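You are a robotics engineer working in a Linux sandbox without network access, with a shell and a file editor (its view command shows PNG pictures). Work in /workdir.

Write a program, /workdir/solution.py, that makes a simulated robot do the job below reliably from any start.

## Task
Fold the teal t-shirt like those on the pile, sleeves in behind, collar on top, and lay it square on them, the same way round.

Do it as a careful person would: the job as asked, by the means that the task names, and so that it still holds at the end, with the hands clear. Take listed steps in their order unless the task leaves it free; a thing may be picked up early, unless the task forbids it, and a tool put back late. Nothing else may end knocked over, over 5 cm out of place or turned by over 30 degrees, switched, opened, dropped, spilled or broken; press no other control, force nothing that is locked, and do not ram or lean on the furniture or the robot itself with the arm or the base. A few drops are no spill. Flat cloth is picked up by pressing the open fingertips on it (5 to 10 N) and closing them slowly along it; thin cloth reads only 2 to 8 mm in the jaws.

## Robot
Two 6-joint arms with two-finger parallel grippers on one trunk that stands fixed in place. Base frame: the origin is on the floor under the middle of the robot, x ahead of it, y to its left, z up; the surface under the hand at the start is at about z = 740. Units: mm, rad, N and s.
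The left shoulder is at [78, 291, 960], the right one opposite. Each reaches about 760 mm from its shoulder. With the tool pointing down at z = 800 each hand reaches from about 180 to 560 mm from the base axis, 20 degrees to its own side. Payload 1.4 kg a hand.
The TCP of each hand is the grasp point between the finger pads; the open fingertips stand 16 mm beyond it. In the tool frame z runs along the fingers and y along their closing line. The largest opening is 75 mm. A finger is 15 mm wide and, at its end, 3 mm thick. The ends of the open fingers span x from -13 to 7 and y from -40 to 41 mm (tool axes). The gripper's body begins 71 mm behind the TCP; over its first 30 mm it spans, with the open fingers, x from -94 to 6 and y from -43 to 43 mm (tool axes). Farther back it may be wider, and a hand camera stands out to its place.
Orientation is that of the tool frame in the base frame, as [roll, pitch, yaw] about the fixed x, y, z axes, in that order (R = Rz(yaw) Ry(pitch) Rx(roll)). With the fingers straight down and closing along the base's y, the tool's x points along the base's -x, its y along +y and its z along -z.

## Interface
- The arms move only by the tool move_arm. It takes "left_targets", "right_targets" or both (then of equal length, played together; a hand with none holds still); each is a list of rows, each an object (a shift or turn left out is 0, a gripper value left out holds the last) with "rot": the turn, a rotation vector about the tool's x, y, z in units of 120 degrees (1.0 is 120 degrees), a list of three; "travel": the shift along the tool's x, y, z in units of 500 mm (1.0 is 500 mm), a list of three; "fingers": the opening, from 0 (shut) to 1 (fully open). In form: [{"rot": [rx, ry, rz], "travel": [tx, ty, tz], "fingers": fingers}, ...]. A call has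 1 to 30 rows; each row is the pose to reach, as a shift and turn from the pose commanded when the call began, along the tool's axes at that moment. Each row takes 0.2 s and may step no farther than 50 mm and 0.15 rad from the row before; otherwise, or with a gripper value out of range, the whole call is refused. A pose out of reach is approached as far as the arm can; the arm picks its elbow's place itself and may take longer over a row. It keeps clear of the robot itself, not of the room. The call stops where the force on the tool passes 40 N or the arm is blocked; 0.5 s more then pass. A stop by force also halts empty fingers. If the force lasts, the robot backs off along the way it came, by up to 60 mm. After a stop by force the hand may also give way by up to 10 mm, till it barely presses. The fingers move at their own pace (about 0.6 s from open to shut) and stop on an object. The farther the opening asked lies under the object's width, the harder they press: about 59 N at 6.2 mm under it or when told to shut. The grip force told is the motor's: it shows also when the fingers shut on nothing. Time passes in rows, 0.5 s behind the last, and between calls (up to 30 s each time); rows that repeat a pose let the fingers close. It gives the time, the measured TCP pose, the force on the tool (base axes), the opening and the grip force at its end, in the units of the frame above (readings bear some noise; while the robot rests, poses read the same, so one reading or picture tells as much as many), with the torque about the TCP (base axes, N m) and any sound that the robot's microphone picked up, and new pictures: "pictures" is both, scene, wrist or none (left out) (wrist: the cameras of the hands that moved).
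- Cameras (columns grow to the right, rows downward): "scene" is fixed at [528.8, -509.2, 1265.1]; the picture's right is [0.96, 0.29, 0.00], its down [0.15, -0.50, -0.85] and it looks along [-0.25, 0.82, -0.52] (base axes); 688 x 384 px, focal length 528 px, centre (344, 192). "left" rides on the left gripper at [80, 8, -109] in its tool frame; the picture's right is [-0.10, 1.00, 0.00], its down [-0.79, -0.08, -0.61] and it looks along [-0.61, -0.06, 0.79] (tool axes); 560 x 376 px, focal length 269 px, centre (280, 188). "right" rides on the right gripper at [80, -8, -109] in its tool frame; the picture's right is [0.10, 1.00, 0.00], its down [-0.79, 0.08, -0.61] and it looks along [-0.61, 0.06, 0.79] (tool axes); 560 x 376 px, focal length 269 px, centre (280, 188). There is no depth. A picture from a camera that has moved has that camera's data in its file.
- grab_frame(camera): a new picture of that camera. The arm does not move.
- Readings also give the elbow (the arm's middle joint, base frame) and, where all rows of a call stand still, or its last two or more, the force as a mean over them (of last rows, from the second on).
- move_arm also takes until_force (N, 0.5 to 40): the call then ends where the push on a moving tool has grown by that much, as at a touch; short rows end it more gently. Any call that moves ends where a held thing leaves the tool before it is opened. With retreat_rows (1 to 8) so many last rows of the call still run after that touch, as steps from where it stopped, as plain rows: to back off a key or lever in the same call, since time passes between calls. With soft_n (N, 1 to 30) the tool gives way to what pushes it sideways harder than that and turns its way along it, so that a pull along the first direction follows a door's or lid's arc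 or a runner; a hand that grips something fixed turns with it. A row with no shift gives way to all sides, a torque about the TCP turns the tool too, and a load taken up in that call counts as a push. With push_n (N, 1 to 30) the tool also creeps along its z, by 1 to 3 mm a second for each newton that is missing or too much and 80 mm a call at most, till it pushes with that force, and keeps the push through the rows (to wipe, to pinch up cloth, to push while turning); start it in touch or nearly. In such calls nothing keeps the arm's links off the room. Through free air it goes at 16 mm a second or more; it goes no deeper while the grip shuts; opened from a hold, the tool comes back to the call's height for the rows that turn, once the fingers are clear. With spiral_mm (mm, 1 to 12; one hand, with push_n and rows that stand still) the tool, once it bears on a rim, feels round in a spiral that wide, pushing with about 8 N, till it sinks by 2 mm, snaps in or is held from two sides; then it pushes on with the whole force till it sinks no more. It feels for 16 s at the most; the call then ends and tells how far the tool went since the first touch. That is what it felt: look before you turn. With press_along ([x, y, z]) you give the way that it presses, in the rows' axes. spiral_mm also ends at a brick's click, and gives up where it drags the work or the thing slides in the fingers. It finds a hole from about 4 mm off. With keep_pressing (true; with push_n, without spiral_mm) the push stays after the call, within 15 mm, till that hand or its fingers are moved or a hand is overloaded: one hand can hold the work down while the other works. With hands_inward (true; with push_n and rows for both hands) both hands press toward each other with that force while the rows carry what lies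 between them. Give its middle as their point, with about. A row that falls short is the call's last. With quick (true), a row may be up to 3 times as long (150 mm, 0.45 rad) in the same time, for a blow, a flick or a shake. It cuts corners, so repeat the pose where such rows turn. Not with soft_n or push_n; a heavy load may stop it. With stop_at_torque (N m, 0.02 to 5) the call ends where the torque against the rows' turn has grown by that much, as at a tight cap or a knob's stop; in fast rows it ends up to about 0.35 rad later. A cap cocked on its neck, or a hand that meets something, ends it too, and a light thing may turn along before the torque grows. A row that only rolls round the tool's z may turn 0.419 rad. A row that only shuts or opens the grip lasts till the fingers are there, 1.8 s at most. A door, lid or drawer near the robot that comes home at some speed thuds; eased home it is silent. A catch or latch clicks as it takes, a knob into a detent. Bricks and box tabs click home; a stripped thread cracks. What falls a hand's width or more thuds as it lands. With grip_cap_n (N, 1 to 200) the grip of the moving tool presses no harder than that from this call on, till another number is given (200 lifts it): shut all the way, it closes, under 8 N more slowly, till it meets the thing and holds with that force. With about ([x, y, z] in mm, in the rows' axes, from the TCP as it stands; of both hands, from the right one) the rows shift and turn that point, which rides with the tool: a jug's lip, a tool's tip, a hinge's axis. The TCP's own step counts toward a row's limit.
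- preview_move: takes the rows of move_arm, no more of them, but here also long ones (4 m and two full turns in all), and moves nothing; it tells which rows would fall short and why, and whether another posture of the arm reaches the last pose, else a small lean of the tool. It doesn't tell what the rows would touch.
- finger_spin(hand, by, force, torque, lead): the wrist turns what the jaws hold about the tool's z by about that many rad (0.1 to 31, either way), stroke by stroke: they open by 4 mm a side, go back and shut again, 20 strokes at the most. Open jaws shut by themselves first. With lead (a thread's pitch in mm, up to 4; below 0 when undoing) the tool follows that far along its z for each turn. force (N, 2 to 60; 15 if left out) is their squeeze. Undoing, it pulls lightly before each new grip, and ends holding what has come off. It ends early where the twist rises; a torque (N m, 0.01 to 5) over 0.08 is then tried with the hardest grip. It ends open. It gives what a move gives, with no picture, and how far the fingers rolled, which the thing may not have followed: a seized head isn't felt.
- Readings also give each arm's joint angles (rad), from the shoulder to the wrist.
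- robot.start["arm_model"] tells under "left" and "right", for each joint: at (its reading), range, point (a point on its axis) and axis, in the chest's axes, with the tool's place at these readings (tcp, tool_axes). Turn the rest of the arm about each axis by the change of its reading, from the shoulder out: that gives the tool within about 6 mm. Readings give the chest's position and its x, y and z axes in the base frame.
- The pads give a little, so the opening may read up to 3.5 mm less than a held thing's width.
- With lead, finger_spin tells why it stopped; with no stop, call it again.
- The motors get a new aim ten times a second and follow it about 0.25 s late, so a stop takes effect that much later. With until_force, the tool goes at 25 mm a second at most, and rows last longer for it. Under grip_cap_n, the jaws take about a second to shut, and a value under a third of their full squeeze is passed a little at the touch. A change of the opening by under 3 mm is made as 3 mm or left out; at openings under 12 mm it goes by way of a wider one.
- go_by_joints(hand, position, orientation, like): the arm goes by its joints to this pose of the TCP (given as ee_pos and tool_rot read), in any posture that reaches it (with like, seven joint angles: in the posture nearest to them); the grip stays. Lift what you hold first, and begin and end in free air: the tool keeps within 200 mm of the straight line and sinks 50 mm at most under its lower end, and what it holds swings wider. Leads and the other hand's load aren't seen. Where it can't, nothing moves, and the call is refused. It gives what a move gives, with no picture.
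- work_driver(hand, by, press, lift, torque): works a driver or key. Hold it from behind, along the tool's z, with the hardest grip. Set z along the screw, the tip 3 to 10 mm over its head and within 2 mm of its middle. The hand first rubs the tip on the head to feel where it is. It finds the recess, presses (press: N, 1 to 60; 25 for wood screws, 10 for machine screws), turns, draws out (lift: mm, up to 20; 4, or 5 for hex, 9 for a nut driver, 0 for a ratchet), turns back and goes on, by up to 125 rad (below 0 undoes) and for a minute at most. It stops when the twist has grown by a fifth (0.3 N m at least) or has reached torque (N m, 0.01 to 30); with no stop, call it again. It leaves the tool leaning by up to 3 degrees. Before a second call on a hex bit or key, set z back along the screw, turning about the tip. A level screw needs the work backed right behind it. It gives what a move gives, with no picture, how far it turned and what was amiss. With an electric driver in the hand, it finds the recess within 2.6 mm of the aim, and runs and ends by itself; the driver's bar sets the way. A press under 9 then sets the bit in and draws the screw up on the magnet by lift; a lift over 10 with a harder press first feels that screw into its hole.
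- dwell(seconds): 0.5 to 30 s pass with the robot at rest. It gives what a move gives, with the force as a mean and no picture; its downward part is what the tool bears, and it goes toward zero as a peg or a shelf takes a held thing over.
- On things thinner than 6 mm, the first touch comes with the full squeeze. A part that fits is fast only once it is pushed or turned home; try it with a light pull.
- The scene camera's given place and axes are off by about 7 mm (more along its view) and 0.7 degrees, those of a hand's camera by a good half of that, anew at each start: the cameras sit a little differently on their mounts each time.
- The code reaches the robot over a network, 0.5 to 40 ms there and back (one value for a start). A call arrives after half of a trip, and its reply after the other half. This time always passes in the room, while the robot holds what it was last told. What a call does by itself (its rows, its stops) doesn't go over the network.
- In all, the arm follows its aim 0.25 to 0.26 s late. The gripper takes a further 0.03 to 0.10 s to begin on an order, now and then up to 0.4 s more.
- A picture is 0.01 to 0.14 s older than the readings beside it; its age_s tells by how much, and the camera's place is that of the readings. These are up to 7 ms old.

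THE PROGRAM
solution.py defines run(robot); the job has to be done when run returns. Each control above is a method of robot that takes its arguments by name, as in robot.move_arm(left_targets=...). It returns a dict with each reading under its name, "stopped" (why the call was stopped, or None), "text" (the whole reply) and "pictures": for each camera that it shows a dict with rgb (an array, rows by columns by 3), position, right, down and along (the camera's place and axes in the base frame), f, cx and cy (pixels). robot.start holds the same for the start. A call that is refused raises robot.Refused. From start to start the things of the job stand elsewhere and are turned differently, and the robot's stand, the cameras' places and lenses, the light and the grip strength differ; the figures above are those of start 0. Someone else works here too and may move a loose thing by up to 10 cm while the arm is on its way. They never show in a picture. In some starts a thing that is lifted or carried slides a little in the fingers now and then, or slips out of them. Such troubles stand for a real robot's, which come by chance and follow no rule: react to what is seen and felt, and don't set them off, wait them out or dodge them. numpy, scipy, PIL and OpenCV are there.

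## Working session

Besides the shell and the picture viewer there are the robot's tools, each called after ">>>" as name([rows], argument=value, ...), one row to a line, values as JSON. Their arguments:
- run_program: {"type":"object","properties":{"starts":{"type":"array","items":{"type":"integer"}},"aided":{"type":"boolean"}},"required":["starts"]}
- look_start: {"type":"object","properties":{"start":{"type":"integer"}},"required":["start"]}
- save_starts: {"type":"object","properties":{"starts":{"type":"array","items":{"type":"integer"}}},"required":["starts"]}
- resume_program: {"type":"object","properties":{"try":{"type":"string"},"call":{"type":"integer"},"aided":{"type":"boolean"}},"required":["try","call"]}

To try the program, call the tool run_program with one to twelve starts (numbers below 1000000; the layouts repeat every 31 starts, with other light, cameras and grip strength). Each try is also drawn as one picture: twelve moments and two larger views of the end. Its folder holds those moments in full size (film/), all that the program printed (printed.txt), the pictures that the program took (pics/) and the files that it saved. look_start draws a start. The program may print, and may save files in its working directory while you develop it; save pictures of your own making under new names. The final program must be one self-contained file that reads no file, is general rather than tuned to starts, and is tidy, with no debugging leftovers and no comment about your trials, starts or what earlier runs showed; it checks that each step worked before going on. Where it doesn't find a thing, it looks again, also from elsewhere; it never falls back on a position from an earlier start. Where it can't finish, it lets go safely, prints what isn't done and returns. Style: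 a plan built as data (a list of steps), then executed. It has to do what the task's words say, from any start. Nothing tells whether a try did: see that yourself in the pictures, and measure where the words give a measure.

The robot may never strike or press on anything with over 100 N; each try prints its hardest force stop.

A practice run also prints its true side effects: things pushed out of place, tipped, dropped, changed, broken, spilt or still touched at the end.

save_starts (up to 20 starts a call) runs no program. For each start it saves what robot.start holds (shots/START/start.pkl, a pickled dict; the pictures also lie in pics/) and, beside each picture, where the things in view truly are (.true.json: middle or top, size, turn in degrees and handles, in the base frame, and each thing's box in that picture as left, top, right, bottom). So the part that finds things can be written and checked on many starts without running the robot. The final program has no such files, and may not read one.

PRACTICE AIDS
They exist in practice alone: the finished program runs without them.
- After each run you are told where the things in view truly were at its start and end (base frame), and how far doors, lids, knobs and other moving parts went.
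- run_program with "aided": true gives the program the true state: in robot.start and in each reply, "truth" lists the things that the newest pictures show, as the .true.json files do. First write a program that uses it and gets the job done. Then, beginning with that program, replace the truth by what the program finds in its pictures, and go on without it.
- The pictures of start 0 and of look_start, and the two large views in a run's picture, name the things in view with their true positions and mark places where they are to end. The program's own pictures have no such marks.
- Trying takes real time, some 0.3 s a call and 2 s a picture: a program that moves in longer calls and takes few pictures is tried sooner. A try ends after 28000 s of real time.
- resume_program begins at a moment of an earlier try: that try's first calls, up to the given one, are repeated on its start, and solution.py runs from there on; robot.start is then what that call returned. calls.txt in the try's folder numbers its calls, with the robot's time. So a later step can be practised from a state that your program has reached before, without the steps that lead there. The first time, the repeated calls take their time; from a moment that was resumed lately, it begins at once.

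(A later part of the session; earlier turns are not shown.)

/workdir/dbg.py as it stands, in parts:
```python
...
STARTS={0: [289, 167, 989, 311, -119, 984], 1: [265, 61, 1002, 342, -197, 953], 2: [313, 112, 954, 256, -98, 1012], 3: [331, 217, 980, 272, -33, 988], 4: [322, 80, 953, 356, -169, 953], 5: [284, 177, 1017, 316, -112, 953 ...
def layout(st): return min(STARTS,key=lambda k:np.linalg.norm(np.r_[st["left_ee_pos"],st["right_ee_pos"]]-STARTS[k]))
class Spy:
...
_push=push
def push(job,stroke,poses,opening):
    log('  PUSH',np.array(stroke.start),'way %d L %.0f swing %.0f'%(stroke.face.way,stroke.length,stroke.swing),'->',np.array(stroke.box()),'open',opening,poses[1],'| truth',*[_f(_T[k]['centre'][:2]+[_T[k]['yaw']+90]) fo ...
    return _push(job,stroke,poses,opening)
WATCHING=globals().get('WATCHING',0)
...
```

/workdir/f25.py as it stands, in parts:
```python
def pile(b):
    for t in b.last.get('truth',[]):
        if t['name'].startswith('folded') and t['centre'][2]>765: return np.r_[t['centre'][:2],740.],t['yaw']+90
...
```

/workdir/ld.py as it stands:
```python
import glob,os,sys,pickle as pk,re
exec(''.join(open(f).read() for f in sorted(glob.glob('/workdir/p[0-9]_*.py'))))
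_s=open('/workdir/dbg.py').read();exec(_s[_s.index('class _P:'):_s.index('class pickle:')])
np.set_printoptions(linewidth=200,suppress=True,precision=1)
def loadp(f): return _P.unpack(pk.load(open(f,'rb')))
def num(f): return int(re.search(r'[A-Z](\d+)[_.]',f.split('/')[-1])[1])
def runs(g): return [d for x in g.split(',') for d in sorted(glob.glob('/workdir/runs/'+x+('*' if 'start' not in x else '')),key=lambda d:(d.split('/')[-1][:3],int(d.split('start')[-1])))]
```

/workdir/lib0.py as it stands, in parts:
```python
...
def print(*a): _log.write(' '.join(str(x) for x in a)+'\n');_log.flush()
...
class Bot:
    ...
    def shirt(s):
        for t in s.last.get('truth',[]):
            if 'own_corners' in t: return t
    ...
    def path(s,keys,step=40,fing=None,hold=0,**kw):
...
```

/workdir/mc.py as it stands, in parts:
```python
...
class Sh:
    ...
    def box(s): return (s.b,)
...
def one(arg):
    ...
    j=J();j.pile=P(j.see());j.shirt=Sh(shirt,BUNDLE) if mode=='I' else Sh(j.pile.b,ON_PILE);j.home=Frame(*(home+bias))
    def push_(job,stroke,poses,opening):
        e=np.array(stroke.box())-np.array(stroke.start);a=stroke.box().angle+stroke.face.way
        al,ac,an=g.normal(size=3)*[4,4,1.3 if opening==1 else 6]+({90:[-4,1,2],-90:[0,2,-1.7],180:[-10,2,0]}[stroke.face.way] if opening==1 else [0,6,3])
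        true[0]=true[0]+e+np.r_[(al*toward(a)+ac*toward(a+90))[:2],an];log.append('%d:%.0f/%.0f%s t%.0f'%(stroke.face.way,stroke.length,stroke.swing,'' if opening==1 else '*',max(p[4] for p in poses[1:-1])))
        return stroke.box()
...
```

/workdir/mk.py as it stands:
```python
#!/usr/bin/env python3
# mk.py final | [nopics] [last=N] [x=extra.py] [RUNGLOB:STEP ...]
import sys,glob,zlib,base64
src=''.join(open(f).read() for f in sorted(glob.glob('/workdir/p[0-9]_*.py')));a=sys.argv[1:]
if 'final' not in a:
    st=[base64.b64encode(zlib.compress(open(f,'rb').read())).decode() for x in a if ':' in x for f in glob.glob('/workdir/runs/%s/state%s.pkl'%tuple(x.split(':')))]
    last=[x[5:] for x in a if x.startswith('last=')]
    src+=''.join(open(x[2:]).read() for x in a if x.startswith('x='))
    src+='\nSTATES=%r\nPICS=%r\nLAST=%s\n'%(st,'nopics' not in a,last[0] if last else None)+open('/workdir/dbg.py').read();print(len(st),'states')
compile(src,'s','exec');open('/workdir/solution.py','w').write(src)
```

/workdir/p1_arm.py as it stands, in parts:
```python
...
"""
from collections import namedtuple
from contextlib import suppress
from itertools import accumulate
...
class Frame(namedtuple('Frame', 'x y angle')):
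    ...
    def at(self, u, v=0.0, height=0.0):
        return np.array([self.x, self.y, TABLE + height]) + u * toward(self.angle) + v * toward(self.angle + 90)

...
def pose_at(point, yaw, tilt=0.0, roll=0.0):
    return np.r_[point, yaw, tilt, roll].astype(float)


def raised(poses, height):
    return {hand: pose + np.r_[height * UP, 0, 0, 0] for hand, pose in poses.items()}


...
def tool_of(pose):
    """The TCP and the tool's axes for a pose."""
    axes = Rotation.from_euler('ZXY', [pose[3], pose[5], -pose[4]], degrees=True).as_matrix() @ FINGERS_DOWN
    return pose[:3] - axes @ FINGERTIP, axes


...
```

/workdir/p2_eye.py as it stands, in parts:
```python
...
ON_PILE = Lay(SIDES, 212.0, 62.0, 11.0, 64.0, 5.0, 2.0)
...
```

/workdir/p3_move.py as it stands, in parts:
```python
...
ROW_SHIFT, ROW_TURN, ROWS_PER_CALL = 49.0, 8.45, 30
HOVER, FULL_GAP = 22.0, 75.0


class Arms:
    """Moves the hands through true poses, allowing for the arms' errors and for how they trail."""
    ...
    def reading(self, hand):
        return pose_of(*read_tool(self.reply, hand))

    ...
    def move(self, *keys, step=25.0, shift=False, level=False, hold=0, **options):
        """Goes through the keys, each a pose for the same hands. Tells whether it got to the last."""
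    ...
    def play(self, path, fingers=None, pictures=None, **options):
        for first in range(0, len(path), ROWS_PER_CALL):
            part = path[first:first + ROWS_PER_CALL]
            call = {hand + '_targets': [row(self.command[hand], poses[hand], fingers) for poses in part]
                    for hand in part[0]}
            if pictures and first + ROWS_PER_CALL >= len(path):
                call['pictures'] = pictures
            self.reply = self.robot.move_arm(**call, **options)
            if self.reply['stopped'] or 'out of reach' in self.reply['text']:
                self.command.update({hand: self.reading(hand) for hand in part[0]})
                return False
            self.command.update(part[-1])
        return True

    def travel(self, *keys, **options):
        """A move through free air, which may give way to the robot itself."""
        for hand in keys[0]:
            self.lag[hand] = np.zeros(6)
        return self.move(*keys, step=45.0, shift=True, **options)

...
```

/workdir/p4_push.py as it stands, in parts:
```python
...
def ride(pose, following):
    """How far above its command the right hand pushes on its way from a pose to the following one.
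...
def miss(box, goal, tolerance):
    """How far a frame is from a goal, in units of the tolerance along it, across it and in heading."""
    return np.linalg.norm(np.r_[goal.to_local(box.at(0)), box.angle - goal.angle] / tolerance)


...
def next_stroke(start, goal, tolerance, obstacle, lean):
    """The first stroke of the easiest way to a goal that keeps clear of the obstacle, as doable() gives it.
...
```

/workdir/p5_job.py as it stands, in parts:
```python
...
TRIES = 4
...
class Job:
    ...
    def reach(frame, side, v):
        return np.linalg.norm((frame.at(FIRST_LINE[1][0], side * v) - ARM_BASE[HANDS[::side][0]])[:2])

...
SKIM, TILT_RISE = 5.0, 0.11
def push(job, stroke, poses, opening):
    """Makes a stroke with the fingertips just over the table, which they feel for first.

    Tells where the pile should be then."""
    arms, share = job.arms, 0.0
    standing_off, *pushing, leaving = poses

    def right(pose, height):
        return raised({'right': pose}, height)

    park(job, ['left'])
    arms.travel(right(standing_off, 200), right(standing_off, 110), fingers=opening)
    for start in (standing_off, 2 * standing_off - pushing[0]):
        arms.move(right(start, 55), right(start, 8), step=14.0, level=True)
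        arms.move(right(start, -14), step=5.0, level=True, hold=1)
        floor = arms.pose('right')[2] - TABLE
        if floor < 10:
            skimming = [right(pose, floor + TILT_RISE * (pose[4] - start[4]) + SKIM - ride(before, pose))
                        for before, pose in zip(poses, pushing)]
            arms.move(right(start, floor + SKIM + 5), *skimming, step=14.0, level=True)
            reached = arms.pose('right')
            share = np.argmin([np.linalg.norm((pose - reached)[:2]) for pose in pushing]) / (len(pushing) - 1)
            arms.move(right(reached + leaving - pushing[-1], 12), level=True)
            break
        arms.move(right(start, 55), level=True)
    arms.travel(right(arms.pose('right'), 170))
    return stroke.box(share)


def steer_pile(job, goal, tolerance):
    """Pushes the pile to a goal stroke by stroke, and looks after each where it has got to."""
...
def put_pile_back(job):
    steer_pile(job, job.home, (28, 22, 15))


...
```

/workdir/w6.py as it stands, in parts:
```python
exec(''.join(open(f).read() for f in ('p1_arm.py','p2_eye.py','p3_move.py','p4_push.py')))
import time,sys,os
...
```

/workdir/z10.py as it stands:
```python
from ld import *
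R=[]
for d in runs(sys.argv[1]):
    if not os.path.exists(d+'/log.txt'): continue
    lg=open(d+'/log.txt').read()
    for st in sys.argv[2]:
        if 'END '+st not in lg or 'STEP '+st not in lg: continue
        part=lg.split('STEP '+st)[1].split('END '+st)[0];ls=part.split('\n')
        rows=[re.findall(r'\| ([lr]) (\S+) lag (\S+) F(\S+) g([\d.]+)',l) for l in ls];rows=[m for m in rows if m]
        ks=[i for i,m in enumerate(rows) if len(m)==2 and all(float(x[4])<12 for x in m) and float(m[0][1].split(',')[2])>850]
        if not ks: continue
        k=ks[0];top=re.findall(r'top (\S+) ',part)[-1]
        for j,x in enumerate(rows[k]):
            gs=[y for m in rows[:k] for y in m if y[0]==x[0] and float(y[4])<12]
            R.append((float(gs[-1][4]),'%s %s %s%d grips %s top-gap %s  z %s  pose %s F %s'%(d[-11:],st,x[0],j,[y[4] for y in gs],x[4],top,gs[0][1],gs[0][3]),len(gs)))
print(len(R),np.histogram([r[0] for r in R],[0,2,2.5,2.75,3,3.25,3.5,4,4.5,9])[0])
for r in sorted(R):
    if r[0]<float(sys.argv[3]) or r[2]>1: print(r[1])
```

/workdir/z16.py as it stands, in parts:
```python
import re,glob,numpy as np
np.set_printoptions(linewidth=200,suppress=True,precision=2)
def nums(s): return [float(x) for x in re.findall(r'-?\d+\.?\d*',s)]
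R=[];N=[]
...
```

```bash
cd /workdir && grep -h -B2 -A4 "can't take" runs/058_start30/log.txt | cut -c1-220; grep -h "out of reach" runs/0[45]*/log.txt | sed 's/NOTE [0-9]*//; s/[0-9][0-9.]*/N/g' | cut -c1-330 | sort | uniq -c | sort -rn | head; python3 - <<'E'
def sub(f,a,b):
    p=open(f).read();assert p.count(a)==1,(f,a);open(f,'w').write(p.replace(a,b))
sub('p1_arm.py','from collections import namedtuple\n','import re\nfrom collections import namedtuple\n')
sub('p3_move.py','''HOVER, FULL_GAP = 22.0, 75.0
''','''HOVER, FULL_GAP = 22.0, 75.0
SHORTFALL = re.compile(r'(left|right) hand out of reach.*?row (\\d+).*?short by ([\\d.]+) mm and ([\\d.]+) rad')
''')
sub('p3_move.py','''                self.command.update({hand: self.reading(hand) for hand in part[0]})
                return False
            self.command.update(part[-1])
        return True
''','''                self.command.update(self.cut_short(part))
                return False
            self.command.update(part[-1])
        return True

    def cut_short(self, path):
        """The command left by a call that ended early: as measured, or as near a row out of reach as the arm got."""
        shortfalls = SHORTFALL.findall(self.reply['text'])
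        if self.reply['stopped'] or not shortfalls:
            return {hand: self.reading(hand) for hand in path[0]}
        poses = dict(path[min(int(number) for _, number, _, _ in shortfalls) - 1])
        for hand, _, length, angle in shortfalls:
            ways = (self.reading(hand) - poses[hand]).reshape(2, 3)
            shares = [float(length), np.degrees(float(angle))] / (np.linalg.norm(ways, axis=1) + 1e-6)
            poses[hand] = poses[hand] + (ways * np.minimum(shares, 1)[:, None]).ravel()
        return poses

    def check_command(self, hand):
        """After a free descent: puts the command's height right if the reading is unusually far from it."""
        drift = self.reading(hand)[2] - self.command[hand][2] - DESCENT_LAG
        if abs(drift) > 8:
            self.command.update(raised({hand: self.command[hand]}, drift))
''')
sub('p3_move.py','HOVER, FULL_GAP = 22.0, 75.0','HOVER, FULL_GAP, DESCENT_LAG = 22.0, 75.0, 4.0')
sub('p5_job.py','''    arms.travel(right(standing_off, 200), right(standing_off, 110), fingers=opening)
''','''    arms.travel(right(standing_off, 200), right(standing_off, 110), fingers=opening)
    arms.check_command('right')
''')
E
sed -n '/^SKIM/,/^def fetch_pile/p' p5_job.py
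```

```text
   c114 t249   | l 550,77,744,-93,34,1 lag 8,-5,25,-0,1,2 F-2,1,7 g46.5 | r 545,-64,744,87,34,-2 lag 11,5,27,0,2,-2 F-7,-2,8 g46.9
   c115 t250 [J1]  | l 558,75,745,-93,34,3 lag 16,-7,26,-0,2,4 F-4,1,6 g2.4 | r 550,-63,745,87,34,-3 lag 17,7,28,0,3,-3 F-4,-2,6 g4.9
  NOTE 116 ["left hand out of reach, approached as far as the arm can: row 1 (row 1: the arm can't take that pose from this posture; short by 0.0 mm and 0.07 rad)"]
   c116 t252   | l 560,74,746,-93,35,4 lag 0,0,0,0,0,0 F2,-0,0 g46.2
   c117 t253   | l 554,76,746,-93,35,5 lag 12,-2,-10,-0,2,6 F6,-1,1 g45.8
   c118 t254   | l 551,76,743,-93,34,2 lag 20,-2,11,-0,3,8 F-0,2,9 g45.8
   c119 t256 [J2]  | l 550,75,744,-93,34,2 lag 19,-2,11,0,3,8 F4,1,8 g2.8
     13    ['left hand out of reach, approached as far as the arm can: row N (row N: joint N at its end (N is at the shoulder); short by N mm and N rad)']
      9    ["right hand out of reach, approached as far as the arm can: row N (row N: the arm can't take that pose from this posture; short by N mm and N rad)"]
      4    ['left hand out of reach, approached as far as the arm can: row N (row N: the arm is stretched; short by N mm and N rad)']
      4    ["left hand out of reach, approached as far as the arm can: row N (row N: the arm can't take that pose from this posture; short by N mm and N rad)"]
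      3    ["right hand out of reach, approached as far as the arm can: row N (row N: the arm would meet the robot's body; short by N mm and N rad)"]
      1    ['right hand out of reach, approached as far as the arm can: row N (row N: the arm would meet the other arm; short by N mm and N rad)']
SKIM, TILT_RISE = 5.0, 0.11


def push(job, stroke, poses, opening):
    """Makes a stroke with the fingertips just over the table, which they feel for first.

    Tells where the pile should be then."""
    arms, share = job.arms, 0.0
    standing_off, *pushing, leaving = poses

    def right(pose, height):
        return raised({'right': pose}, height)

    park(job, ['left'])
    arms.travel(right(standing_off, 200), right(standing_off, 110), fingers=opening)
    arms.check_command('right')
    for start in (standing_off, 2 * standing_off - pushing[0]):
        arms.move(right(start, 55), right(start, 8), step=14.0, level=True)
        arms.move(right(start, -14), step=5.0, level=True, hold=1)
        floor = arms.pose('right')[2] - TABLE
        if floor < 10:
            skimming = [right(pose, floor + TILT_RISE * (pose[4] - start[4]) + SKIM - ride(before, pose))
                        for before, pose in zip(poses, pushing)]
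            arms.move(right(start, floor + SKIM + 5), *skimming, step=14.0, level=True)
            reached = arms.pose('right')
            share = np.argmin([np.linalg.norm((pose - reached)[:2]) for pose in pushing]) / (len(pushing) - 1)
            arms.move(right(reached + leaving - pushing[-1], 12), level=True)
            break
        arms.move(right(start, 55), level=True)
    arms.travel(right(arms.pose('right'), 170))
    return stroke.box(share)


def steer_pile(job, goal, tolerance):
    """Pushes the pile to a goal stroke by stroke, and looks after each where it has got to."""
    loaded = job.shirt.lay == ON_PILE
    obstacle, lean = (None, 0) if loaded else (job.shirt.box()[0], 32)
    for _ in range(2 * TRIES):
        start = job.pile.box()[0]
        stroke = miss(start, goal, tolerance) > 1 and next_stroke(start, goal, tolerance, obstacle, lean)
        if not stroke:
            break
        end = push(job, *stroke)
        if loaded:
            before = job.shirt.box()[0]
            job.look_again(job.shirt.carried(start, end))
            job.pile = job.pile.carried(before, job.shirt.box()[0])
        else:
            job.pile = job.pile.carried(start, end)
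            find_pile(job)
    if miss(job.pile.box()[0], goal, tolerance) > 2:
        raise Trouble("the pile doesn't follow the hand")


def fetch_pile(job):
```

```bash
cd /workdir && grep -A14 "can't take" runs/058_start30/log.txt | tail -11| cut -c1-220; for f in runs/047_start0 runs/048_start12 runs/055_start19; do echo $f; grep -m1 -B2 -A7 "can't take" $f/log.txt | cut -c1-200; done
```

```text
   c119 t256 [J2]  | l 550,75,744,-93,34,2 lag 19,-2,11,0,3,8 F4,1,8 g2.8
   c120 t257   | l 533,76,744,-93,33,-2 lag 3,-2,11,-0,3,4 F-1,1,10 g46.2
   c121 t258   | l 522,85,746,-93,32,-4 lag -10,-1,-26,-0,1,1 F6,-2,-1 g46.5
   c122 t260   | l 523,86,744,-93,33,-4 lag -30,1,-3,-0,1,-3 F-1,2,8 g46.2
   c123 t261 [J3]  | l 541,85,743,-93,33,-0 lag -12,0,-4,-0,2,1 F-5,1,6 g1.4
   c124 t263   | l 541,83,745,-93,34,-0 lag -12,-2,-1,-0,2,1 F1,0,0 g46.9
   c125 t264   | l 530,81,750,-93,32,-3 lag -22,9,-39,-0,-0,-2 F-0,1,-2 g46.9
   c126 t266   | l 551,73,744,-93,33,2 lag -14,10,-13,0,-0,0 F-1,1,4 g46.9
   c127 t267 [J4]  | l 557,70,745,-93,33,3 lag -8,7,-12,0,0,2 F-4,3,4 g3.8
   c128 t269 [J5]  | l 539,81,878,-93,34,15 lag -19,5,-35,-0,0,-2 F4,-1,-1 g3.8 | r 523,-70,862,87,33,-13 lag -2,2,-5,0,1,1 F6,2,-0 g4.5
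   c129 t272 [J6]  | l 379,83,898,-92,33,22 lag -18,6,-31,-0,-0,-2 F4,-2,-0 g3.8 | r 366,-69,881,88,33,-20 lag -1,2,-2,0,0,1 F3,3,0 g4.5
runs/047_start0
   c39 t93   | l 434,49,747,-89,37,0 lag 5,-8,27,-0,2,1 F-5,4,14 g41.1 | r 437,-75,746,91,36,-0 lag 6,7,27,-0,2,-1 F-6,-4,13 g41.1
   c40 t94 [F1]  | l 440,45,747,-89,38,2 lag 11,-12,27,-0,3,2 F-2,3,10 g1.8 | r 441,-70,746,91,38,-1 lag 10,11,28,-0,3,-2 F-2,-2,12 g2.4
  NOTE 41 ["right hand out of reach, approached as far as the arm can: row 1 (row 1: the arm can't take that pose from this posture; short by 0.0 mm and 0.07 rad)"]
   c41 t96   | l 450,42,749,-89,39,4 lag 0,0,0,0,0,0 F-1,2,9 g40.8 | r 443,-69,750,91,38,-1 lag 0,0,0,0,0,0 F0,-1,1 g41.4
   c42 t96   | l 450,42,749,-89,39,4 lag 0,0,-0,0,0,0 F-2,1,9 g40.8 | r 443,-69,750,91,38,-1 lag -0,0,-0,0,0,0 F0,-0,1 g41.4
   c43 t97   | l 437,62,750,-89,37,1 lag -11,1,-23,-1,-2,-3 F4,-2,-0 g40.8 | r 439,-88,749,91,40,-2 lag -4,-1,-24,1,2,-1 F4,3,0 g41.4
   c44 t98   | l 431,68,829,-89,35,-1 lag -17,7,-33,-0,-4,-5 F-0,-0,-2 g40.8 | r 429,-96,827,91,38,-0 lag -13,-9,-37,0,-1,1 F0,-0,-3 g41.4
   c45 t100 [F2]  | l 361,142,1009,-60,14,-2 lag 0,-2,-21,-0,-6,-2 F-2,1,-3 g74.7 | r 348,-176,996,60,18,0 lag -12,-8,-33,-0,-1,0 F-2,-2,-4 g75.0
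  locate 3 [218.7 -25.1   3.5  31.4 101.6  72.7  19.7  79.6  94.4] m0.89 box [454.  -10.4   0.6 421.  174.2]
   c46 t103   | l 411,69,813,-89,31,-5 lag -17,11,-27,-0,-4,-5 F-1,1,1 g40.8 | r 416,-91,812,91,34,0 lag -13,-11,-28,-0,-1,0 F-2,-1,0 g41.1
runs/048_start12
   c30 t81 [E2]  | r 629,216,917,22,87,14 lag -0,-3,-3,-1,-1,-1 F-4,-5,1 g2.4 | l 261,217,927,-3,-7,-0 lag 1,-1,-1,-0,1,-0 F-2,-0,-2 g3.6
   c31 t85 [E3]  | r 623,67,752,-1,46,27 lag 2,15,12,2,2,2 F4,4,1 g2.4 | l 254,56,750,-3,-8,13 lag 2,2,4,-0,1,0 F-0,3,1 g3.6
  NOTE 32 ["right hand out of reach, approached as far as the arm can: row 1 (row 1: the arm can't take that pose from this posture; short by 0.0 mm and 0.07 rad)"]
   c32 t87   | l 254,55,749,-3,-8,13 lag 0,0,0,0,0,0 F-1,3,1 g22.8 | r 623,72,755,-0,47,28 lag 0,0,0,0,0,0 F1,0,0 g22.4
   c33 t88   | l 254,51,770,-3,-6,14 lag -3,2,-8,0,-1,0 F1,-0,-2 g22.8 | r 598,43,753,-1,41,27 lag -3,-19,-21,-0,-0,-0 F2,2,-3 g22.4
   c34 t90   | l 247,53,855,-3,-7,13 lag -1,4,-9,0,-1,1 F-0,1,-2 g22.8 | r 602,43,842,-1,42,27 lag -7,-19,-25,-1,-2,-1 F-1,-0,-3 g22.4
   c35 t92 [E4]  | l 358,309,1023,-59,19,-0 lag -2,1,-6,1,-0,-0 F-3,-0,-2 g75.2 | r 357,-22,1010,60,18,1 lag -3,-17,-19,-0,-1,1 F-1,-1,-1 g75.2
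  locate 3 [233.7 146.8  -0.2   3.4  73.9  74.5   2.6  96.9  59.8] m0.82 box [458.2 143.9   2.2 443.4 152.5]
  truth own [[235, 147, 742], [228, 95, 742], [576, 186, 745], [574, 78, 741]] ext [[237, 222], [241, 44], [648, 57], [659, 216]] neck 657,137,742 top 769.0 | piles 447,-378,20 456,-369,17
  END E call 35 real 614
runs/055_start19
   c132 t275   | l 702,91,749,-55,55,1 lag 8,-5,29,-1,2,1 F-6,1,5 g46.8 | r 623,-19,777,55,39,-1 lag 34,20,95,1,9,-3 F-7,-4,17 g46.8
   c133 t276 [K4]  | l 704,91,748,-55,55,2 lag 10,-5,28,-0,3,2 F-8,2,5 g2.5 | r 629,-7,778,56,41,-2 lag 39,32,95,1,11,-4 F-7,-2,14 g0.0
  NOTE 134 ["left hand out of reach, approached as far as the arm can: row 1 (row 1: the arm can't take that pose from this posture; short by 0.0 mm and 0.07 rad)"]
   c134 t278   | l 707,89,754,-55,56,2 lag 0,0,0,0,0,0 F-1,0,0 g46.2 | r 645,-15,780,54,43,-5 lag 0,0,0,0,0,0 F-4,-3,12 g46.2
  NOTE 135 ['stopped in row 7 (right hand): the arm was blocked (hand on something outside); the commanded pose is now the measured one']
   c135 t281   | l 703,90,753,-56,58,5 lag 0,0,0,0,0,0 F-2,0,0 g46.2 | r 648,-13,784,55,45,-5 lag 0,0,0,0,0,0 F-4,-1,2 g46.5
   c136 t283   | l 703,88,748,-55,55,2 lag 9,-3,25,-0,2,1 F1,0,3 g46.2 | r 645,-14,782,54,43,-5 lag 40,14,59,-1,8,-6 F2,0,7 g46.2
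   c137 t284 [K5]  | l 704,89,747,-55,55,2 lag 10,-2,25,-0,2,1 F-4,1,4 g4.0 | r 631,-6,779,56,42,-3 lag 26,22,57,1,7,-4 F-4,-2,9 g0.0
   c138 t285   | r 642,-14,782,55,43,-5 lag 37,14,59,-0,8,-6 F2,-0,8 g45.9
   c139 t287   | r 625,-25,783,55,38,-3 lag 24,10,22,-1,5,-4 F9,3,1 g45.9
```

```bash
cd /workdir && python3 - <<'E'
def sub(f,a,b):
    p=open(f).read();assert p.count(a)==1,(f,a);open(f,'w').write(p.replace(a,b))
sub('p5_job.py','''def push(job, stroke, poses, opening):''','''def push(job, stroke, poses, opening, skim):''')
sub('p5_job.py','''            skimming = [right(pose, floor + TILT_RISE * (pose[4] - start[4]) + SKIM - ride(before, pose))
                        for before, pose in zip(poses, pushing)]
            arms.move(right(start, floor + SKIM + 5), *skimming, step=14.0, level=True)
''','''            skimming = [right(pose, floor + TILT_RISE * (pose[4] - start[4]) + skim - ride(before, pose))
                        for before, pose in zip(poses, pushing)]
            arms.move(right(start, floor + skim + 5), *skimming, step=14.0, level=True)
''')
sub('p5_job.py','''    """Pushes the pile to a goal stroke by stroke, and looks after each where it has got to."""
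    loaded = job.shirt.lay == ON_PILE
    obstacle, lean = (None, 0) if loaded else (job.shirt.box()[0], 32)
    for _ in range(2 * TRIES):
        start = job.pile.box()[0]
        stroke = miss(start, goal, tolerance) > 1 and next_stroke(start, goal, tolerance, obstacle, lean)
        if not stroke:
            break
        end = push(job, *stroke)
''','''    """Pushes the pile to a goal stroke by stroke, and looks after each where it has got to.

    With the shirt on the pile, the fingers lean over it no more than they must. Once they have stuck,
    they keep a little higher."""
    loaded, skim = job.shirt.lay == ON_PILE, SKIM
    obstacle, leans = (None, (0, 8, 16)) if loaded else (job.shirt.box()[0], (32,))
    for _ in range(2 * TRIES):
        start = job.pile.box()[0]
        choices = filter(None, (next_stroke(start, goal, tolerance, obstacle, lean) for lean in leans))
        stroke, *hand = miss(start, goal, tolerance) > 1 and next(choices, None) or [None]
        if stroke is None:
            break
        end = push(job, stroke, *hand, skim)
        if np.linalg.norm(end.at(0) - stroke.box().at(0)) > 40:
            skim = SKIM + 5
''')
sub('p5_job.py','''        choices = filter(None, (next_stroke(start, goal, tolerance, obstacle, lean) for lean in leans))
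        stroke, *hand = miss(start, goal, tolerance) > 1 and next(choices, None) or [None]
        if stroke is None:
            break
        end = push(job, stroke, *hand, skim)
''','''        if miss(start, goal, tolerance) <= 1:
            return
        choice = next(filter(None, (next_stroke(start, goal, tolerance, obstacle, lean) for lean in leans)), None)
        if choice is None:
            break
        stroke, poses, opening = choice
        end = push(job, stroke, poses, opening, skim)
''')
sub('p5_job.py','steer_pile(job, job.home, (28, 22, 15))','steer_pile(job, job.home, (25, 22, 14))')
sub('dbg.py','def push(job,stroke,poses,opening):','def push(job,stroke,poses,opening,skim):')
sub('dbg.py','return _push(job,stroke,poses,opening)','return _push(job,stroke,poses,opening,skim)')
sub('mc.py','def push_(job,stroke,poses,opening):','def push_(job,stroke,poses,opening,skim):')
E
time timeout 560 python3 mc.py K 30 13 11 14 10 17 18
```

```text
13 [ 325. -325.   10.] True [ 6. -5.  1.] ['-90:240/-22 t-8', '180:80/0 t0', '-90:60/14 t-8', '90:36/8 t-8'] 3s
13 [ 325. -325.   10.] True [-15.  -1.  -0.] ['-90:240/-14 t-8', '180:80/10 t0', '-90:60/4 t-8', '180:40/0 t-8', '90:32/3 t-8'] 3s
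13 [ 325. -325.   10.] True [  9. -12.   1.] ['-90:240/-7 t-8', '180:80/10 t0', '-90:60/5 t-8', '90:42/12 t-8', '90:90/-5 t-8', '-90:90/-5 t-8', '180:28/3 t-8'] 5s
11 [ 281. -466.  -17.] True [ 6. -8. -4.] ['-90:60/2 t0', '-90:150/-13 t0', '-90:120/-7 t-8', '-90:120/8 t-8'] 3s
18 [ 457. -308.  -30.] True [ 5. -3.  3.] ['-90:330/0 t-8', '-90:60/-9 t-8', '90:60/2 t-8', '90:88/-26 t-8'] 2s
fail 0 of 180 strokes [ 0 51 94 30  3  1  0  1] dist pct [ 9. 16. 21. 24.] time 1.365261091126336 8.810728549957275 slant 1
real	2m4.193s
user	4m4.345s
sys	0m0.157s
```

```bash
cd /workdir && time timeout 570 python3 mc.py I 8
```

```text
0 [ 380. -452.    0.] True [-10.   6.  -1.] ['90:120/-4 t-8', '90:90/-3 t-8', '90:60/-7 t-8', '90:117/7 t-8'] 2s
3 [ 461. -310.   21.] True [ 9. -2.  1.] ['90:211/-6 t-8', '90:60/-4 t-8', '-90:60/-5 t-8', '90:13/3 t-8'] 3s
3 [ 461. -310.   21.] True [-23.  -1.   2.] ['90:60/2 t-8', '90:197/-19 t-8', '90:9/-3 t-8', '90:11/-4 t-8'] 3s
4 [ 429. -439.   22.] True [-11.   2.   3.] ['90:210/-19 t-4', '90:60/-7 t-8', '90:60/-5 t-8', '90:57/9 t-8'] 2s
8 [ 394. -436.   28.] True [-4. -4. -3.] ['90:240/-43 t-8', '90:60/-4 t-8', '90:86/3 t-8', '90:96/-3* t-14', '90:60/9* t-14', '-90:153/0 t24'] 3s
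11 [ 281. -466.  -17.] True [-11.  -6.   1.] ['90:180/-5 t-8', '90:60/0 t-8', '90:60/2 t-8', '90:60/4 t-8', '90:80/14 t-8'] 3s
11 [ 281. -466.  -17.] True [-15.  -4.   2.] ['90:150/0 t-8', '90:60/-2 t-8', '90:90/0 t-8', '90:153/9 t-8'] 2s
13 [ 325. -325.   10.] True [-8. 14. -1.] ['90:86/-23 t-8', '90:162/0 t-8', '90:96/6* t-14', '90:90/16 t-8', '-90:163/-18 t24'] 3s
13 [ 325. -325.   10.] True [-10.  -0.  -3.] ['90:107/-26 t0', '90:60/-5 t-8', '90:150/27 t-8', '-90:38/-1 t-4'] 2s
14 [ 373. -301.    7.] True [-30.   3.   2.] ['90:90/-16 t-8', '90:117/16 t-8'] 1s
15 [ 451. -367.  -16.] True [-8. -3.  0.] ['180:40/0 t12', '90:150/36 t-8', '90:170/-20 t-8', '90:60/-4 t-8', '-90:56/-4 t12'] 3s
16 [ 392. -545.   -6.] True [-18.   2.   1.] ['90:150/0 t-4', '90:264/18 t-8', '90:11/-3 t-8', '90:10/-3 t-8'] 2s
17 [ 329. -536.  -26.] True [3. 1. 3.] ['90:330/30 t-8', '90:158/-0 t-8', '90:12/0 t-8', '-90:60/-7 t-8', '90:67/8 t-8'] 3s
19 [ 480. -586.  -12.] True [16.  3. -1.] ['90:210/25 t28', '90:306/-9 t-4', '90:60/-2 t-8', '-90:54/-5 t8'] 2s
19 [ 480. -586.  -12.] True [-1. 11. -4.] ['90:98/12* t26', '90:270/24 t20', '90:118/-12 t-8', '90:60/-4 t-8', '-90:50/-5 t-8'] 2s
20 [ 429. -432.   30.] True [-6. -2.  3.] ['90:300/-36 t-4', '90:87/5 t-8', '-90:60/-2 t-8', '90:64/-0 t-8'] 2s
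22 [ 498. -373.  -26.] True [0. 1. 0.] ['180:120/0 t20', '180:80/0 t-4', '90:150/22 t-8', '90:143/1 t-8'] 2s
26 [ 497. -367.  -19.] True [-9.  1.  5.] ['180:120/14 t24', '90:150/14 t-8', '90:127/-4 t-8', '90:12/-3 t-8'] 2s
26 [ 497. -367.  -19.] True [-2. -2.  1.] ['180:120/0 t20', '90:180/32 t-8', '90:66/-10 t-8', '90:13/-0 t-8'] 2s
28 [ 454. -630.   22.] True [-21.  -8.   5.] ['90:120/-18 t28', '90:90/-3 t0', '90:351/3 t-8', '90:10/1 t-8'] 2s
28 [ 454. -630.   22.] True [-13.  -5.   3.] ['90:60/-13 t28', '90:120/-7 t16', '90:150/-4 t-8', '90:150/-4 t-8', '90:60/-7 t-8', '90:54/5 t-8'] 3s
30 [ 379. -407.  -12.] True [-29.   1.   2.] ['90:240/22 t-8', '90:60/-13 t-8', '90:44/7 t-8'] 2s
fail 0 of 248 strokes [  0  38 135  55  13   5   2] dist pct [10. 17. 25. 30.] time 1.1778735451159938 3.3423993587493896 slant 12
real	2m27.491s
user	4m50.501s
sys	0m0.188s
```

```bash
cd /workdir && ./mk.py nopics && G=1 OMP_NUM_THREADS=1 timeout 500 python3 dry.py 13; grep -c "FAILED" /tmp/d/log.txt; grep PUSH /tmp/d/log.txt | cut -c1-120; python3 - <<'E'
import os
os.chdir('/tmp/d')
import glob
exec(''.join(open(f).read() for f in sorted(glob.glob('/workdir/p[0-9]_*.py'))))
a=Arms.__new__(Arms)
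pose=pose_at([568,-115,719],96,34,1);t,ax=tool_of(pose_at([580,-110,745],96,36,-3))
a.reply={'stopped':None,'text':"x\nright hand out of reach, approached as far as the arm can: row 1 (row 1: the arm can't take that pose from this posture; short by 0.0 mm and 0.07 rad)\nclock",'right_ee_pos':t,'right_tool_rot':Rotation.from_matrix(ax).as_euler('xyz')}
print(a.cut_short([{'right':pose,'left':pose+1}]))
E
```

```text
0 states
0
  PUSH [ 324.5 -325.1   10. ] way -90 L 150 swing -40 -> [ 298.4 -469.6  -30.5] open 1.0 [ 359.9 -226.4  740.   100.    
  PUSH [ 298.4 -469.6  -30.5] way 90 L 413 swing 35 -> [389.6 -73.6   4.5] open 1.0 [ 262.7 -562.4  740.  -120.5   -8.  
  PUSH [389.6 -73.6   4.5] way -90 L 240 swing 0 -> [ 408.6 -312.9    4.5] open 1.0 [382.4  17.1 740.   94.5  -8.    0. 
  PUSH [ 408.6 -312.9    4.5] way 180 L 85 swing 6 -> [ 324.3 -323.9   10.3] open 1.0 [ 529.2 -290.3  740.     4.5    0.
{'right': array([ 568.        , -115.        ,  719.        ,   96.        ,
         35.79364121,   -2.58728242]), 'left': array([ 569., -114.,  720.,   97.,   35.,    2.])}
```

>>> run_program(starts=[106,116,117,118,119,120,121,122,123,124,125,126], aided=true)

```text
start 106: the program ran to its end; ended at 308 s after 131 calls; force stops 0; side effects: none; picture: runs/066_start106/film.png
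truly, at the start (base frame, mm): teal t-shirt middle [501.0, 47.0, 742.0], its own corners (two of the hem, then the upper outer ends) [[227.0, 125.0, 742.0], [339.0, -188.0, 742.0], [694.0, -151.0, 743.0], [523.0, 323.0, 743.0]], the middle of its top edge [692.0, 116.0, 742.0], 100% lying open; folded teal t-shirt middle [325.0, -325.0, 771.0], turned -80.0 degrees; folded teal t-shirt middle [336.0, -313.0, 750.0], turned -83.0 degrees
truly, at the end (base frame, mm): teal t-shirt middle [327.0, -334.0, 793.0], its own corners (two of the hem, then the upper outer ends) [[402.0, -297.0, 791.0], [429.0, -354.0, 790.0], [378.0, -276.0, 792.0], [387.0, -382.0, 795.0]], the middle of its top edge [440.0, -322.0, 783.0], 28% lying open; folded teal t-shirt middle [339.0, -337.0, 771.0], turned -83.0 degrees; folded teal t-shirt middle [349.0, -331.0, 750.0], turned -83.0 degrees

start 116: the program ran to its end; ended at 272 s after 116 calls; force stops 0; side effects: none; picture: runs/066_start116/film.png
truly, at the start (base frame, mm): teal t-shirt middle [483.0, -1.0, 742.0], its own corners (two of the hem, then the upper outer ends) [[219.0, 106.0, 742.0], [297.0, -217.0, 742.0], [654.0, -220.0, 743.0], [536.0, 271.0, 743.0]], the middle of its top edge [680.0, 46.0, 742.0], 100% lying open; folded teal t-shirt middle [379.0, -361.0, 771.0], turned -113.0 degrees; folded teal t-shirt middle [388.0, -356.0, 750.0], turned -116.0 degrees
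truly, at the end (base frame, mm): teal t-shirt middle [366.0, -356.0, 794.0], its own corners (two of the hem, then the upper outer ends) [[477.0, -355.0, 786.0], [430.0, -411.0, 791.0], [440.0, -323.0, 796.0], [413.0, -418.0, 791.0]], the middle of its top edge [475.0, -386.0, 783.0], 28% lying open; folded teal t-shirt middle [370.0, -361.0, 771.0], turned -112.0 degrees; folded teal t-shirt middle [377.0, -362.0, 750.0], turned -112.0 degrees

start 117: the program ran to its end; ended at 217 s after 91 calls; force stops 0; side effects: none; picture: runs/066_start117/film.png
truly, at the start (base frame, mm): teal t-shirt middle [416.0, -79.0, 742.0], its own corners (two of the hem, then the upper outer ends) [[191.0, 95.0, 742.0], [179.0, -237.0, 742.0], [522.0, -335.0, 743.0], [539.0, 169.0, 743.0]], the middle of its top edge [619.0, -86.0, 742.0], 100% lying open; folded teal t-shirt middle [439.0, -493.0, 771.0], turned -86.0 degrees
truly, at the end (base frame, mm): teal t-shirt middle [441.0, -498.0, 794.0], its own corners (two of the hem, then the upper outer ends) [[536.0, -475.0, 789.0], [534.0, -534.0, 787.0], [486.0, -432.0, 800.0], [492.0, -555.0, 791.0]], the middle of its top edge [554.0, -504.0, 783.0], 27% lying open; folded teal t-shirt middle [449.0, -497.0, 771.0], turned -90.0 degrees; folded teal t-shirt middle [458.0, -498.0, 750.0], turned -90.0 degrees

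start 118: the program ran to its end; ended at 274 s after 113 calls; force stops 0; side effects: none; picture: runs/066_start118/film.png
truly, at the start (base frame, mm): teal t-shirt middle [445.0, 73.0, 742.0], its own corners (two of the hem, then the upper outer ends) [[210.0, 234.0, 742.0], [217.0, -99.0, 742.0], [565.0, -176.0, 743.0], [554.0, 328.0, 743.0]], the middle of its top edge [648.0, 78.0, 742.0], 100% lying open; folded teal t-shirt middle [419.0, -483.0, 771.0], turned -68.0 degrees; folded teal t-shirt middle [427.0, -475.0, 750.0], turned -70.0 degrees
truly, at the end (base frame, mm): teal t-shirt middle [407.0, -467.0, 793.0], its own corners (two of the hem, then the upper outer ends) [[489.0, -423.0, 788.0], [507.0, -499.0, 788.0], [443.0, -406.0, 791.0], [467.0, -502.0, 793.0]], the middle of its top edge [518.0, -431.0, 783.0], 29% lying open; folded teal t-shirt middle [417.0, -461.0, 771.0], turned -76.0 degrees; folded teal t-shirt middle [426.0, -455.0, 750.0], turned -77.0 degrees

start 119: the program ran to its end; ended at 342 s after 136 calls; force stops 0; side effects: none; picture: runs/066_start119/film.png
truly, at the start (base frame, mm): teal t-shirt middle [516.0, 80.0, 742.0], its own corners (two of the hem, then the upper outer ends) [[244.0, 168.0, 742.0], [346.0, -149.0, 742.0], [702.0, -125.0, 743.0], [548.0, 355.0, 743.0]], the middle of its top edge [709.0, 142.0, 742.0], 100% lying open; folded teal t-shirt middle [497.0, -368.0, 771.0], turned -109.0 degrees; folded teal t-shirt middle [506.0, -365.0, 750.0], turned -112.0 degrees
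truly, at the end (base frame, mm): teal t-shirt middle [486.0, -366.0, 793.0], its own corners (two of the hem, then the upper outer ends) [[579.0, -365.0, 786.0], [547.0, -444.0, 788.0], [552.0, -331.0, 791.0], [522.0, -430.0, 794.0]], the middle of its top edge [596.0, -410.0, 783.0], 29% lying open; folded teal t-shirt middle [498.0, -363.0, 771.0], turned -107.0 degrees; folded teal t-shirt middle [509.0, -369.0, 750.0], turned -108.0 degrees

start 120: the program ran to its end; ended at 230 s after 98 calls; force stops 0; side effects: none; picture: runs/066_start120/film.png
truly, at the start (base frame, mm): teal t-shirt middle [489.0, 1.0, 742.0], its own corners (two of the hem, then the upper outer ends) [[211.0, 65.0, 742.0], [340.0, -242.0, 742.0], [692.0, -187.0, 743.0], [496.0, 278.0, 742.0]], the middle of its top edge [676.0, 80.0, 742.0], 100% lying open; folded teal t-shirt middle [419.0, -449.0, 771.0], turned -94.0 degrees; folded teal t-shirt middle [429.0, -450.0, 750.0], turned -97.0 degrees
truly, at the end (base frame, mm): teal t-shirt middle [420.0, -446.0, 794.0], its own corners (two of the hem, then the upper outer ends) [[514.0, -434.0, 789.0], [498.0, -475.0, 789.0], [483.0, -394.0, 802.0], [482.0, -496.0, 798.0]], the middle of its top edge [531.0, -466.0, 783.0], 27% lying open; folded teal t-shirt middle [427.0, -446.0, 771.0], turned -95.0 degrees; folded teal t-shirt middle [433.0, -452.0, 750.0], turned -96.0 degrees

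start 121: the program ran to its end; ended at 341 s after 141 calls; force stops 0; side effects: none; picture: runs/066_start121/film.png
truly, at the start (base frame, mm): teal t-shirt middle [491.0, -72.0, 742.0], its own corners (two of the hem, then the upper outer ends) [[227.0, 35.0, 742.0], [305.0, -288.0, 742.0], [661.0, -291.0, 743.0], [544.0, 200.0, 743.0]], the middle of its top edge [688.0, -25.0, 742.0], 100% lying open
truly, at the end (base frame, mm): teal t-shirt middle [464.0, -643.0, 793.0], its own corners (two of the hem, then the upper outer ends) [[553.0, -598.0, 788.0], [560.0, -643.0, 790.0], [504.0, -568.0, 803.0], [534.0, -674.0, 792.0]], the middle of its top edge [576.0, -631.0, 783.0], 27% lying open; folded teal t-shirt middle [471.0, -628.0, 771.0], turned -75.0 degrees; folded teal t-shirt middle [482.0, -625.0, 750.0], turned -75.0 degrees

start 122: the program ran to its end; ended at 271 s after 109 calls; force stops 0; side effects: none; picture: runs/066_start122/film.png
truly, at the start (base frame, mm): teal t-shirt middle [471.0, 99.0, 742.0], its own corners (two of the hem, then the upper outer ends) [[253.0, 282.0, 742.0], [228.0, -50.0, 742.0], [567.0, -161.0, 743.0], [604.0, 342.0, 743.0]], the middle of its top edge [673.0, 84.0, 742.0], 100% lying open
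truly, at the end (base frame, mm): teal t-shirt middle [464.0, -441.0, 793.0], its own corners (two of the hem, then the upper outer ends) [[556.0, -434.0, 789.0], [545.0, -528.0, 789.0], [526.0, -409.0, 791.0], [512.0, -504.0, 801.0]], the middle of its top edge [577.0, -459.0, 783.0], 29% lying open; folded teal t-shirt middle [476.0, -438.0, 771.0], turned -100.0 degrees; folded teal t-shirt middle [484.0, -448.0, 750.0], turned -101.0 degrees

start 123: the program ran to its end; ended at 232 s after 98 calls; force stops 0; side effects: none; picture: runs/066_start123/film.png
truly, at the start (base frame, mm): teal t-shirt middle [506.0, -120.0, 742.0], its own corners (two of the hem, then the upper outer ends) [[283.0, 57.0, 742.0], [267.0, -275.0, 742.0], [608.0, -378.0, 743.0], [633.0, 126.0, 743.0]], the middle of its top edge [709.0, -130.0, 742.0], 100% lying open; folded teal t-shirt middle [379.0, -407.0, 771.0], turned -102.0 degrees; folded teal t-shirt middle [389.0, -409.0, 750.0], turned -105.0 degrees
truly, at the end (base frame, mm): teal t-shirt middle [371.0, -403.0, 794.0], its own corners (two of the hem, then the upper outer ends) [[464.0, -415.0, 790.0], [437.0, -449.0, 791.0], [449.0, -359.0, 798.0], [395.0, -478.0, 791.0]], the middle of its top edge [489.0, -426.0, 783.0], 27% lying open; folded teal t-shirt middle [380.0, -407.0, 771.0], turned -106.0 degrees; folded teal t-shirt middle [387.0, -413.0, 750.0], turned -107.0 degrees

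start 124: the program ran to its end; ended at 279 s after 116 calls; force stops 0; side effects: none; picture: runs/066_start124/film.png
truly, at the start (base frame, mm): teal t-shirt middle [488.0, 23.0, 742.0], its own corners (two of the hem, then the upper outer ends) [[236.0, 156.0, 742.0], [282.0, -174.0, 742.0], [637.0, -211.0, 743.0], [566.0, 289.0, 743.0]], the middle of its top edge [689.0, 51.0, 742.0], 100% lying open; folded teal t-shirt middle [380.0, -452.0, 771.0], turned -90.0 degrees; folded teal t-shirt middle [390.0, -449.0, 750.0], turned -92.0 degrees
truly, at the end (base frame, mm): teal t-shirt middle [375.0, -454.0, 793.0], its own corners (two of the hem, then the upper outer ends) [[465.0, -437.0, 789.0], [464.0, -518.0, 786.0], [430.0, -401.0, 790.0], [430.0, -512.0, 795.0]], the middle of its top edge [490.0, -469.0, 783.0], 28% lying open; folded teal t-shirt middle [388.0, -457.0, 771.0], turned -97.0 degrees; folded teal t-shirt middle [394.0, -465.0, 750.0], turned -98.0 degrees

start 125: the program ran to its end; ended at 279 s after 120 calls; force stops 0; side effects: none; picture: runs/066_start125/film.png
truly, at the start (base frame, mm): teal t-shirt middle [507.0, -10.0, 742.0], its own corners (two of the hem, then the upper outer ends) [[286.0, 170.0, 742.0], [266.0, -163.0, 742.0], [607.0, -269.0, 743.0], [637.0, 235.0, 743.0]], the middle of its top edge [710.0, -22.0, 742.0], 100% lying open; folded teal t-shirt middle [409.0, -442.0, 771.0], turned -101.0 degrees; folded teal t-shirt middle [418.0, -444.0, 750.0], turned -104.0 degrees
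truly, at the end (base frame, mm): teal t-shirt middle [390.0, -439.0, 794.0], its own corners (two of the hem, then the upper outer ends) [[484.0, -430.0, 790.0], [479.0, -475.0, 790.0], [439.0, -386.0, 794.0], [437.0, -494.0, 791.0]], the middle of its top edge [502.0, -462.0, 783.0], 26% lying open; folded teal t-shirt middle [401.0, -442.0, 771.0], turned -98.0 degrees; folded teal t-shirt middle [408.0, -452.0, 750.0], turned -100.0 degrees

start 126: the program ran to its end; ended at 308 s after 123 calls; force stops 0; side effects: none; picture: runs/066_start126/film.png
truly, at the start (base frame, mm): teal t-shirt middle [482.0, -57.0, 742.0], its own corners (two of the hem, then the upper outer ends) [[271.0, 135.0, 742.0], [233.0, -196.0, 742.0], [568.0, -320.0, 743.0], [624.0, 181.0, 743.0]], the middle of its top edge [684.0, -80.0, 742.0], 100% lying open; folded teal t-shirt middle [432.0, -429.0, 771.0], turned -117.0 degrees; folded teal t-shirt middle [441.0, -426.0, 750.0], turned -120.0 degrees
truly, at the end (base frame, mm): teal t-shirt middle [427.0, -428.0, 794.0], its own corners (two of the hem, then the upper outer ends) [[530.0, -434.0, 785.0], [504.0, -489.0, 788.0], [491.0, -403.0, 794.0], [449.0, -511.0, 792.0]], the middle of its top edge [531.0, -481.0, 783.0], 28% lying open; folded teal t-shirt middle [438.0, -430.0, 771.0], turned -116.0 degrees; folded teal t-shirt middle [441.0, -430.0, 750.0], turned -116.0 degrees
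```

```bash
cd /workdir; python3 gw.py '066*' K; grep -c "NOTE" runs/066*/log.txt | tr '\n' ' '; grep -h NOTE runs/066*/log.txt | cut -c1-200; python3 z10.py 066 DE 3.25 2>&1 | tail -30
```

```text
066_start106 ext -115, -72   93, -93   90,  98 -120,  71 neck  102,   3 top 813 fit   -2,  -3 -0.0 | low   11,   5   0 | pile 339,-337,7 home 325,-325,10
066_start116 ext -110, -81  108, -79   91, 104 -109,  70 neck  107,  16 top 814 fit   12,  -1  0.6 | low    7,   2   0 | pile 370,-361,-22 home 379,-361,-23
066_start117 ext -113, -77  100, -92   96,  88 -104,  81 neck  105,  -7 top 816 fit    3,  -4 -1.9 | low    9,  -1   0 | pile 449,-497,0 home 439,-493,4
066_start118 ext -115, -90   98, -94   99,  95 -116,  73 neck  105,   5 top 811 fit    5, -10 -0.7 | low   10,   4  -1 | pile 417,-461,14 home 419,-483,22
066_start119 ext -120, -80   86,-111  108,  80 -100,  81 neck  107, -16 top 815 fit    7,  -9 -3.7 | low   12,  -3  -1 | pile 498,-363,-17 home 497,-368,-19
066_start120 ext -115, -76   95,-100   96,  98  -98,  87 neck  105, -11 top 815 fit    7,  -5 -2.2 | low    7,  -5  -1 | pile 427,-446,-5 home 419,-449,-4
066_start121 ext -120, -83   94,-111   93,  78 -101,  74 neck  101, -30 top 815 fit    1, -11 -3.1 | low   11,   0   0 | pile 471,-628,15 home 454,-630,22
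066_start122 ext -113, -82   93, -91   95,  93 -109,  86 neck  103,  -3 top 813 fit    6,  -8 -3.3 | low   10,  -8  -1 | pile 476,-438,-10 home 482,-442,-10
066_start123 ext -112, -74  103, -88  102,  93 -107,  85 neck  110,  12 top 813 fit    4,  -2 -0.9 | low    8,  -4  -1 | pile 380,-407,-16 home 379,-407,-12
066_start124 ext -117, -79   95, -88   93,  98 -120,  71 neck  103,   1 top 813 fit    2, -11 -1.2 | low    7,  -7  -1 | pile 388,-457,-7 home 380,-452,0
066_start125 ext -110, -79   94, -93   97,  84 -115,  73 neck  103,  -6 top 816 fit    3,  -3 -1.0 | low    8,  -9  -2 | pile 401,-442,-8 home 409,-442,-11
066_start126 ext -111, -81  102, -85   95,  84 -113,  70 neck  106,  -5 top 816 fit    6,  -3  0.3 | low    3,   1   0 | pile 438,-430,-26 home 432,-429,-27
runs/066_start106/log.txt:0 runs/066_start116/log.txt:0 runs/066_start117/log.txt:0 runs/066_start118/log.txt:0 runs/066_start119/log.txt:0 runs/066_start120/log.txt:0 runs/066_start121/log.txt:0 runs/066_start122/log.txt:0 runs/066_start123/log.txt:0 runs/066_start124/log.txt:1 runs/066_start125/log.txt:0 runs/066_start126/log.txt:0   NOTE 41 ["right hand out of reach, approached as far as the arm can: row 1 (row 1: the arm can't take that pose from this posture; short by 0.0 mm and 0.052 rad)"]
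48 [ 0  0  1  0  3  9 16 17  2]
66_start121 D l0 grips ['2.7'] top-gap 2.4  z 761.0  pose 617,6,745,6,38,-1 F -0,-0,5
66_start120 E r0 grips ['3.1'] top-gap 3.1  z 766.0  pose 628,-50,743,-2,33,1 F 3,2,5
66_start118 D r0 grips ['3.2'] top-gap 3.2  z 758.0  pose 620,3,746,2,38,1 F 1,2,6
66_start122 D r0 grips ['3.2'] top-gap 3.2  z 759.0  pose 639,12,746,-3,46,2 F -4,-2,5
```

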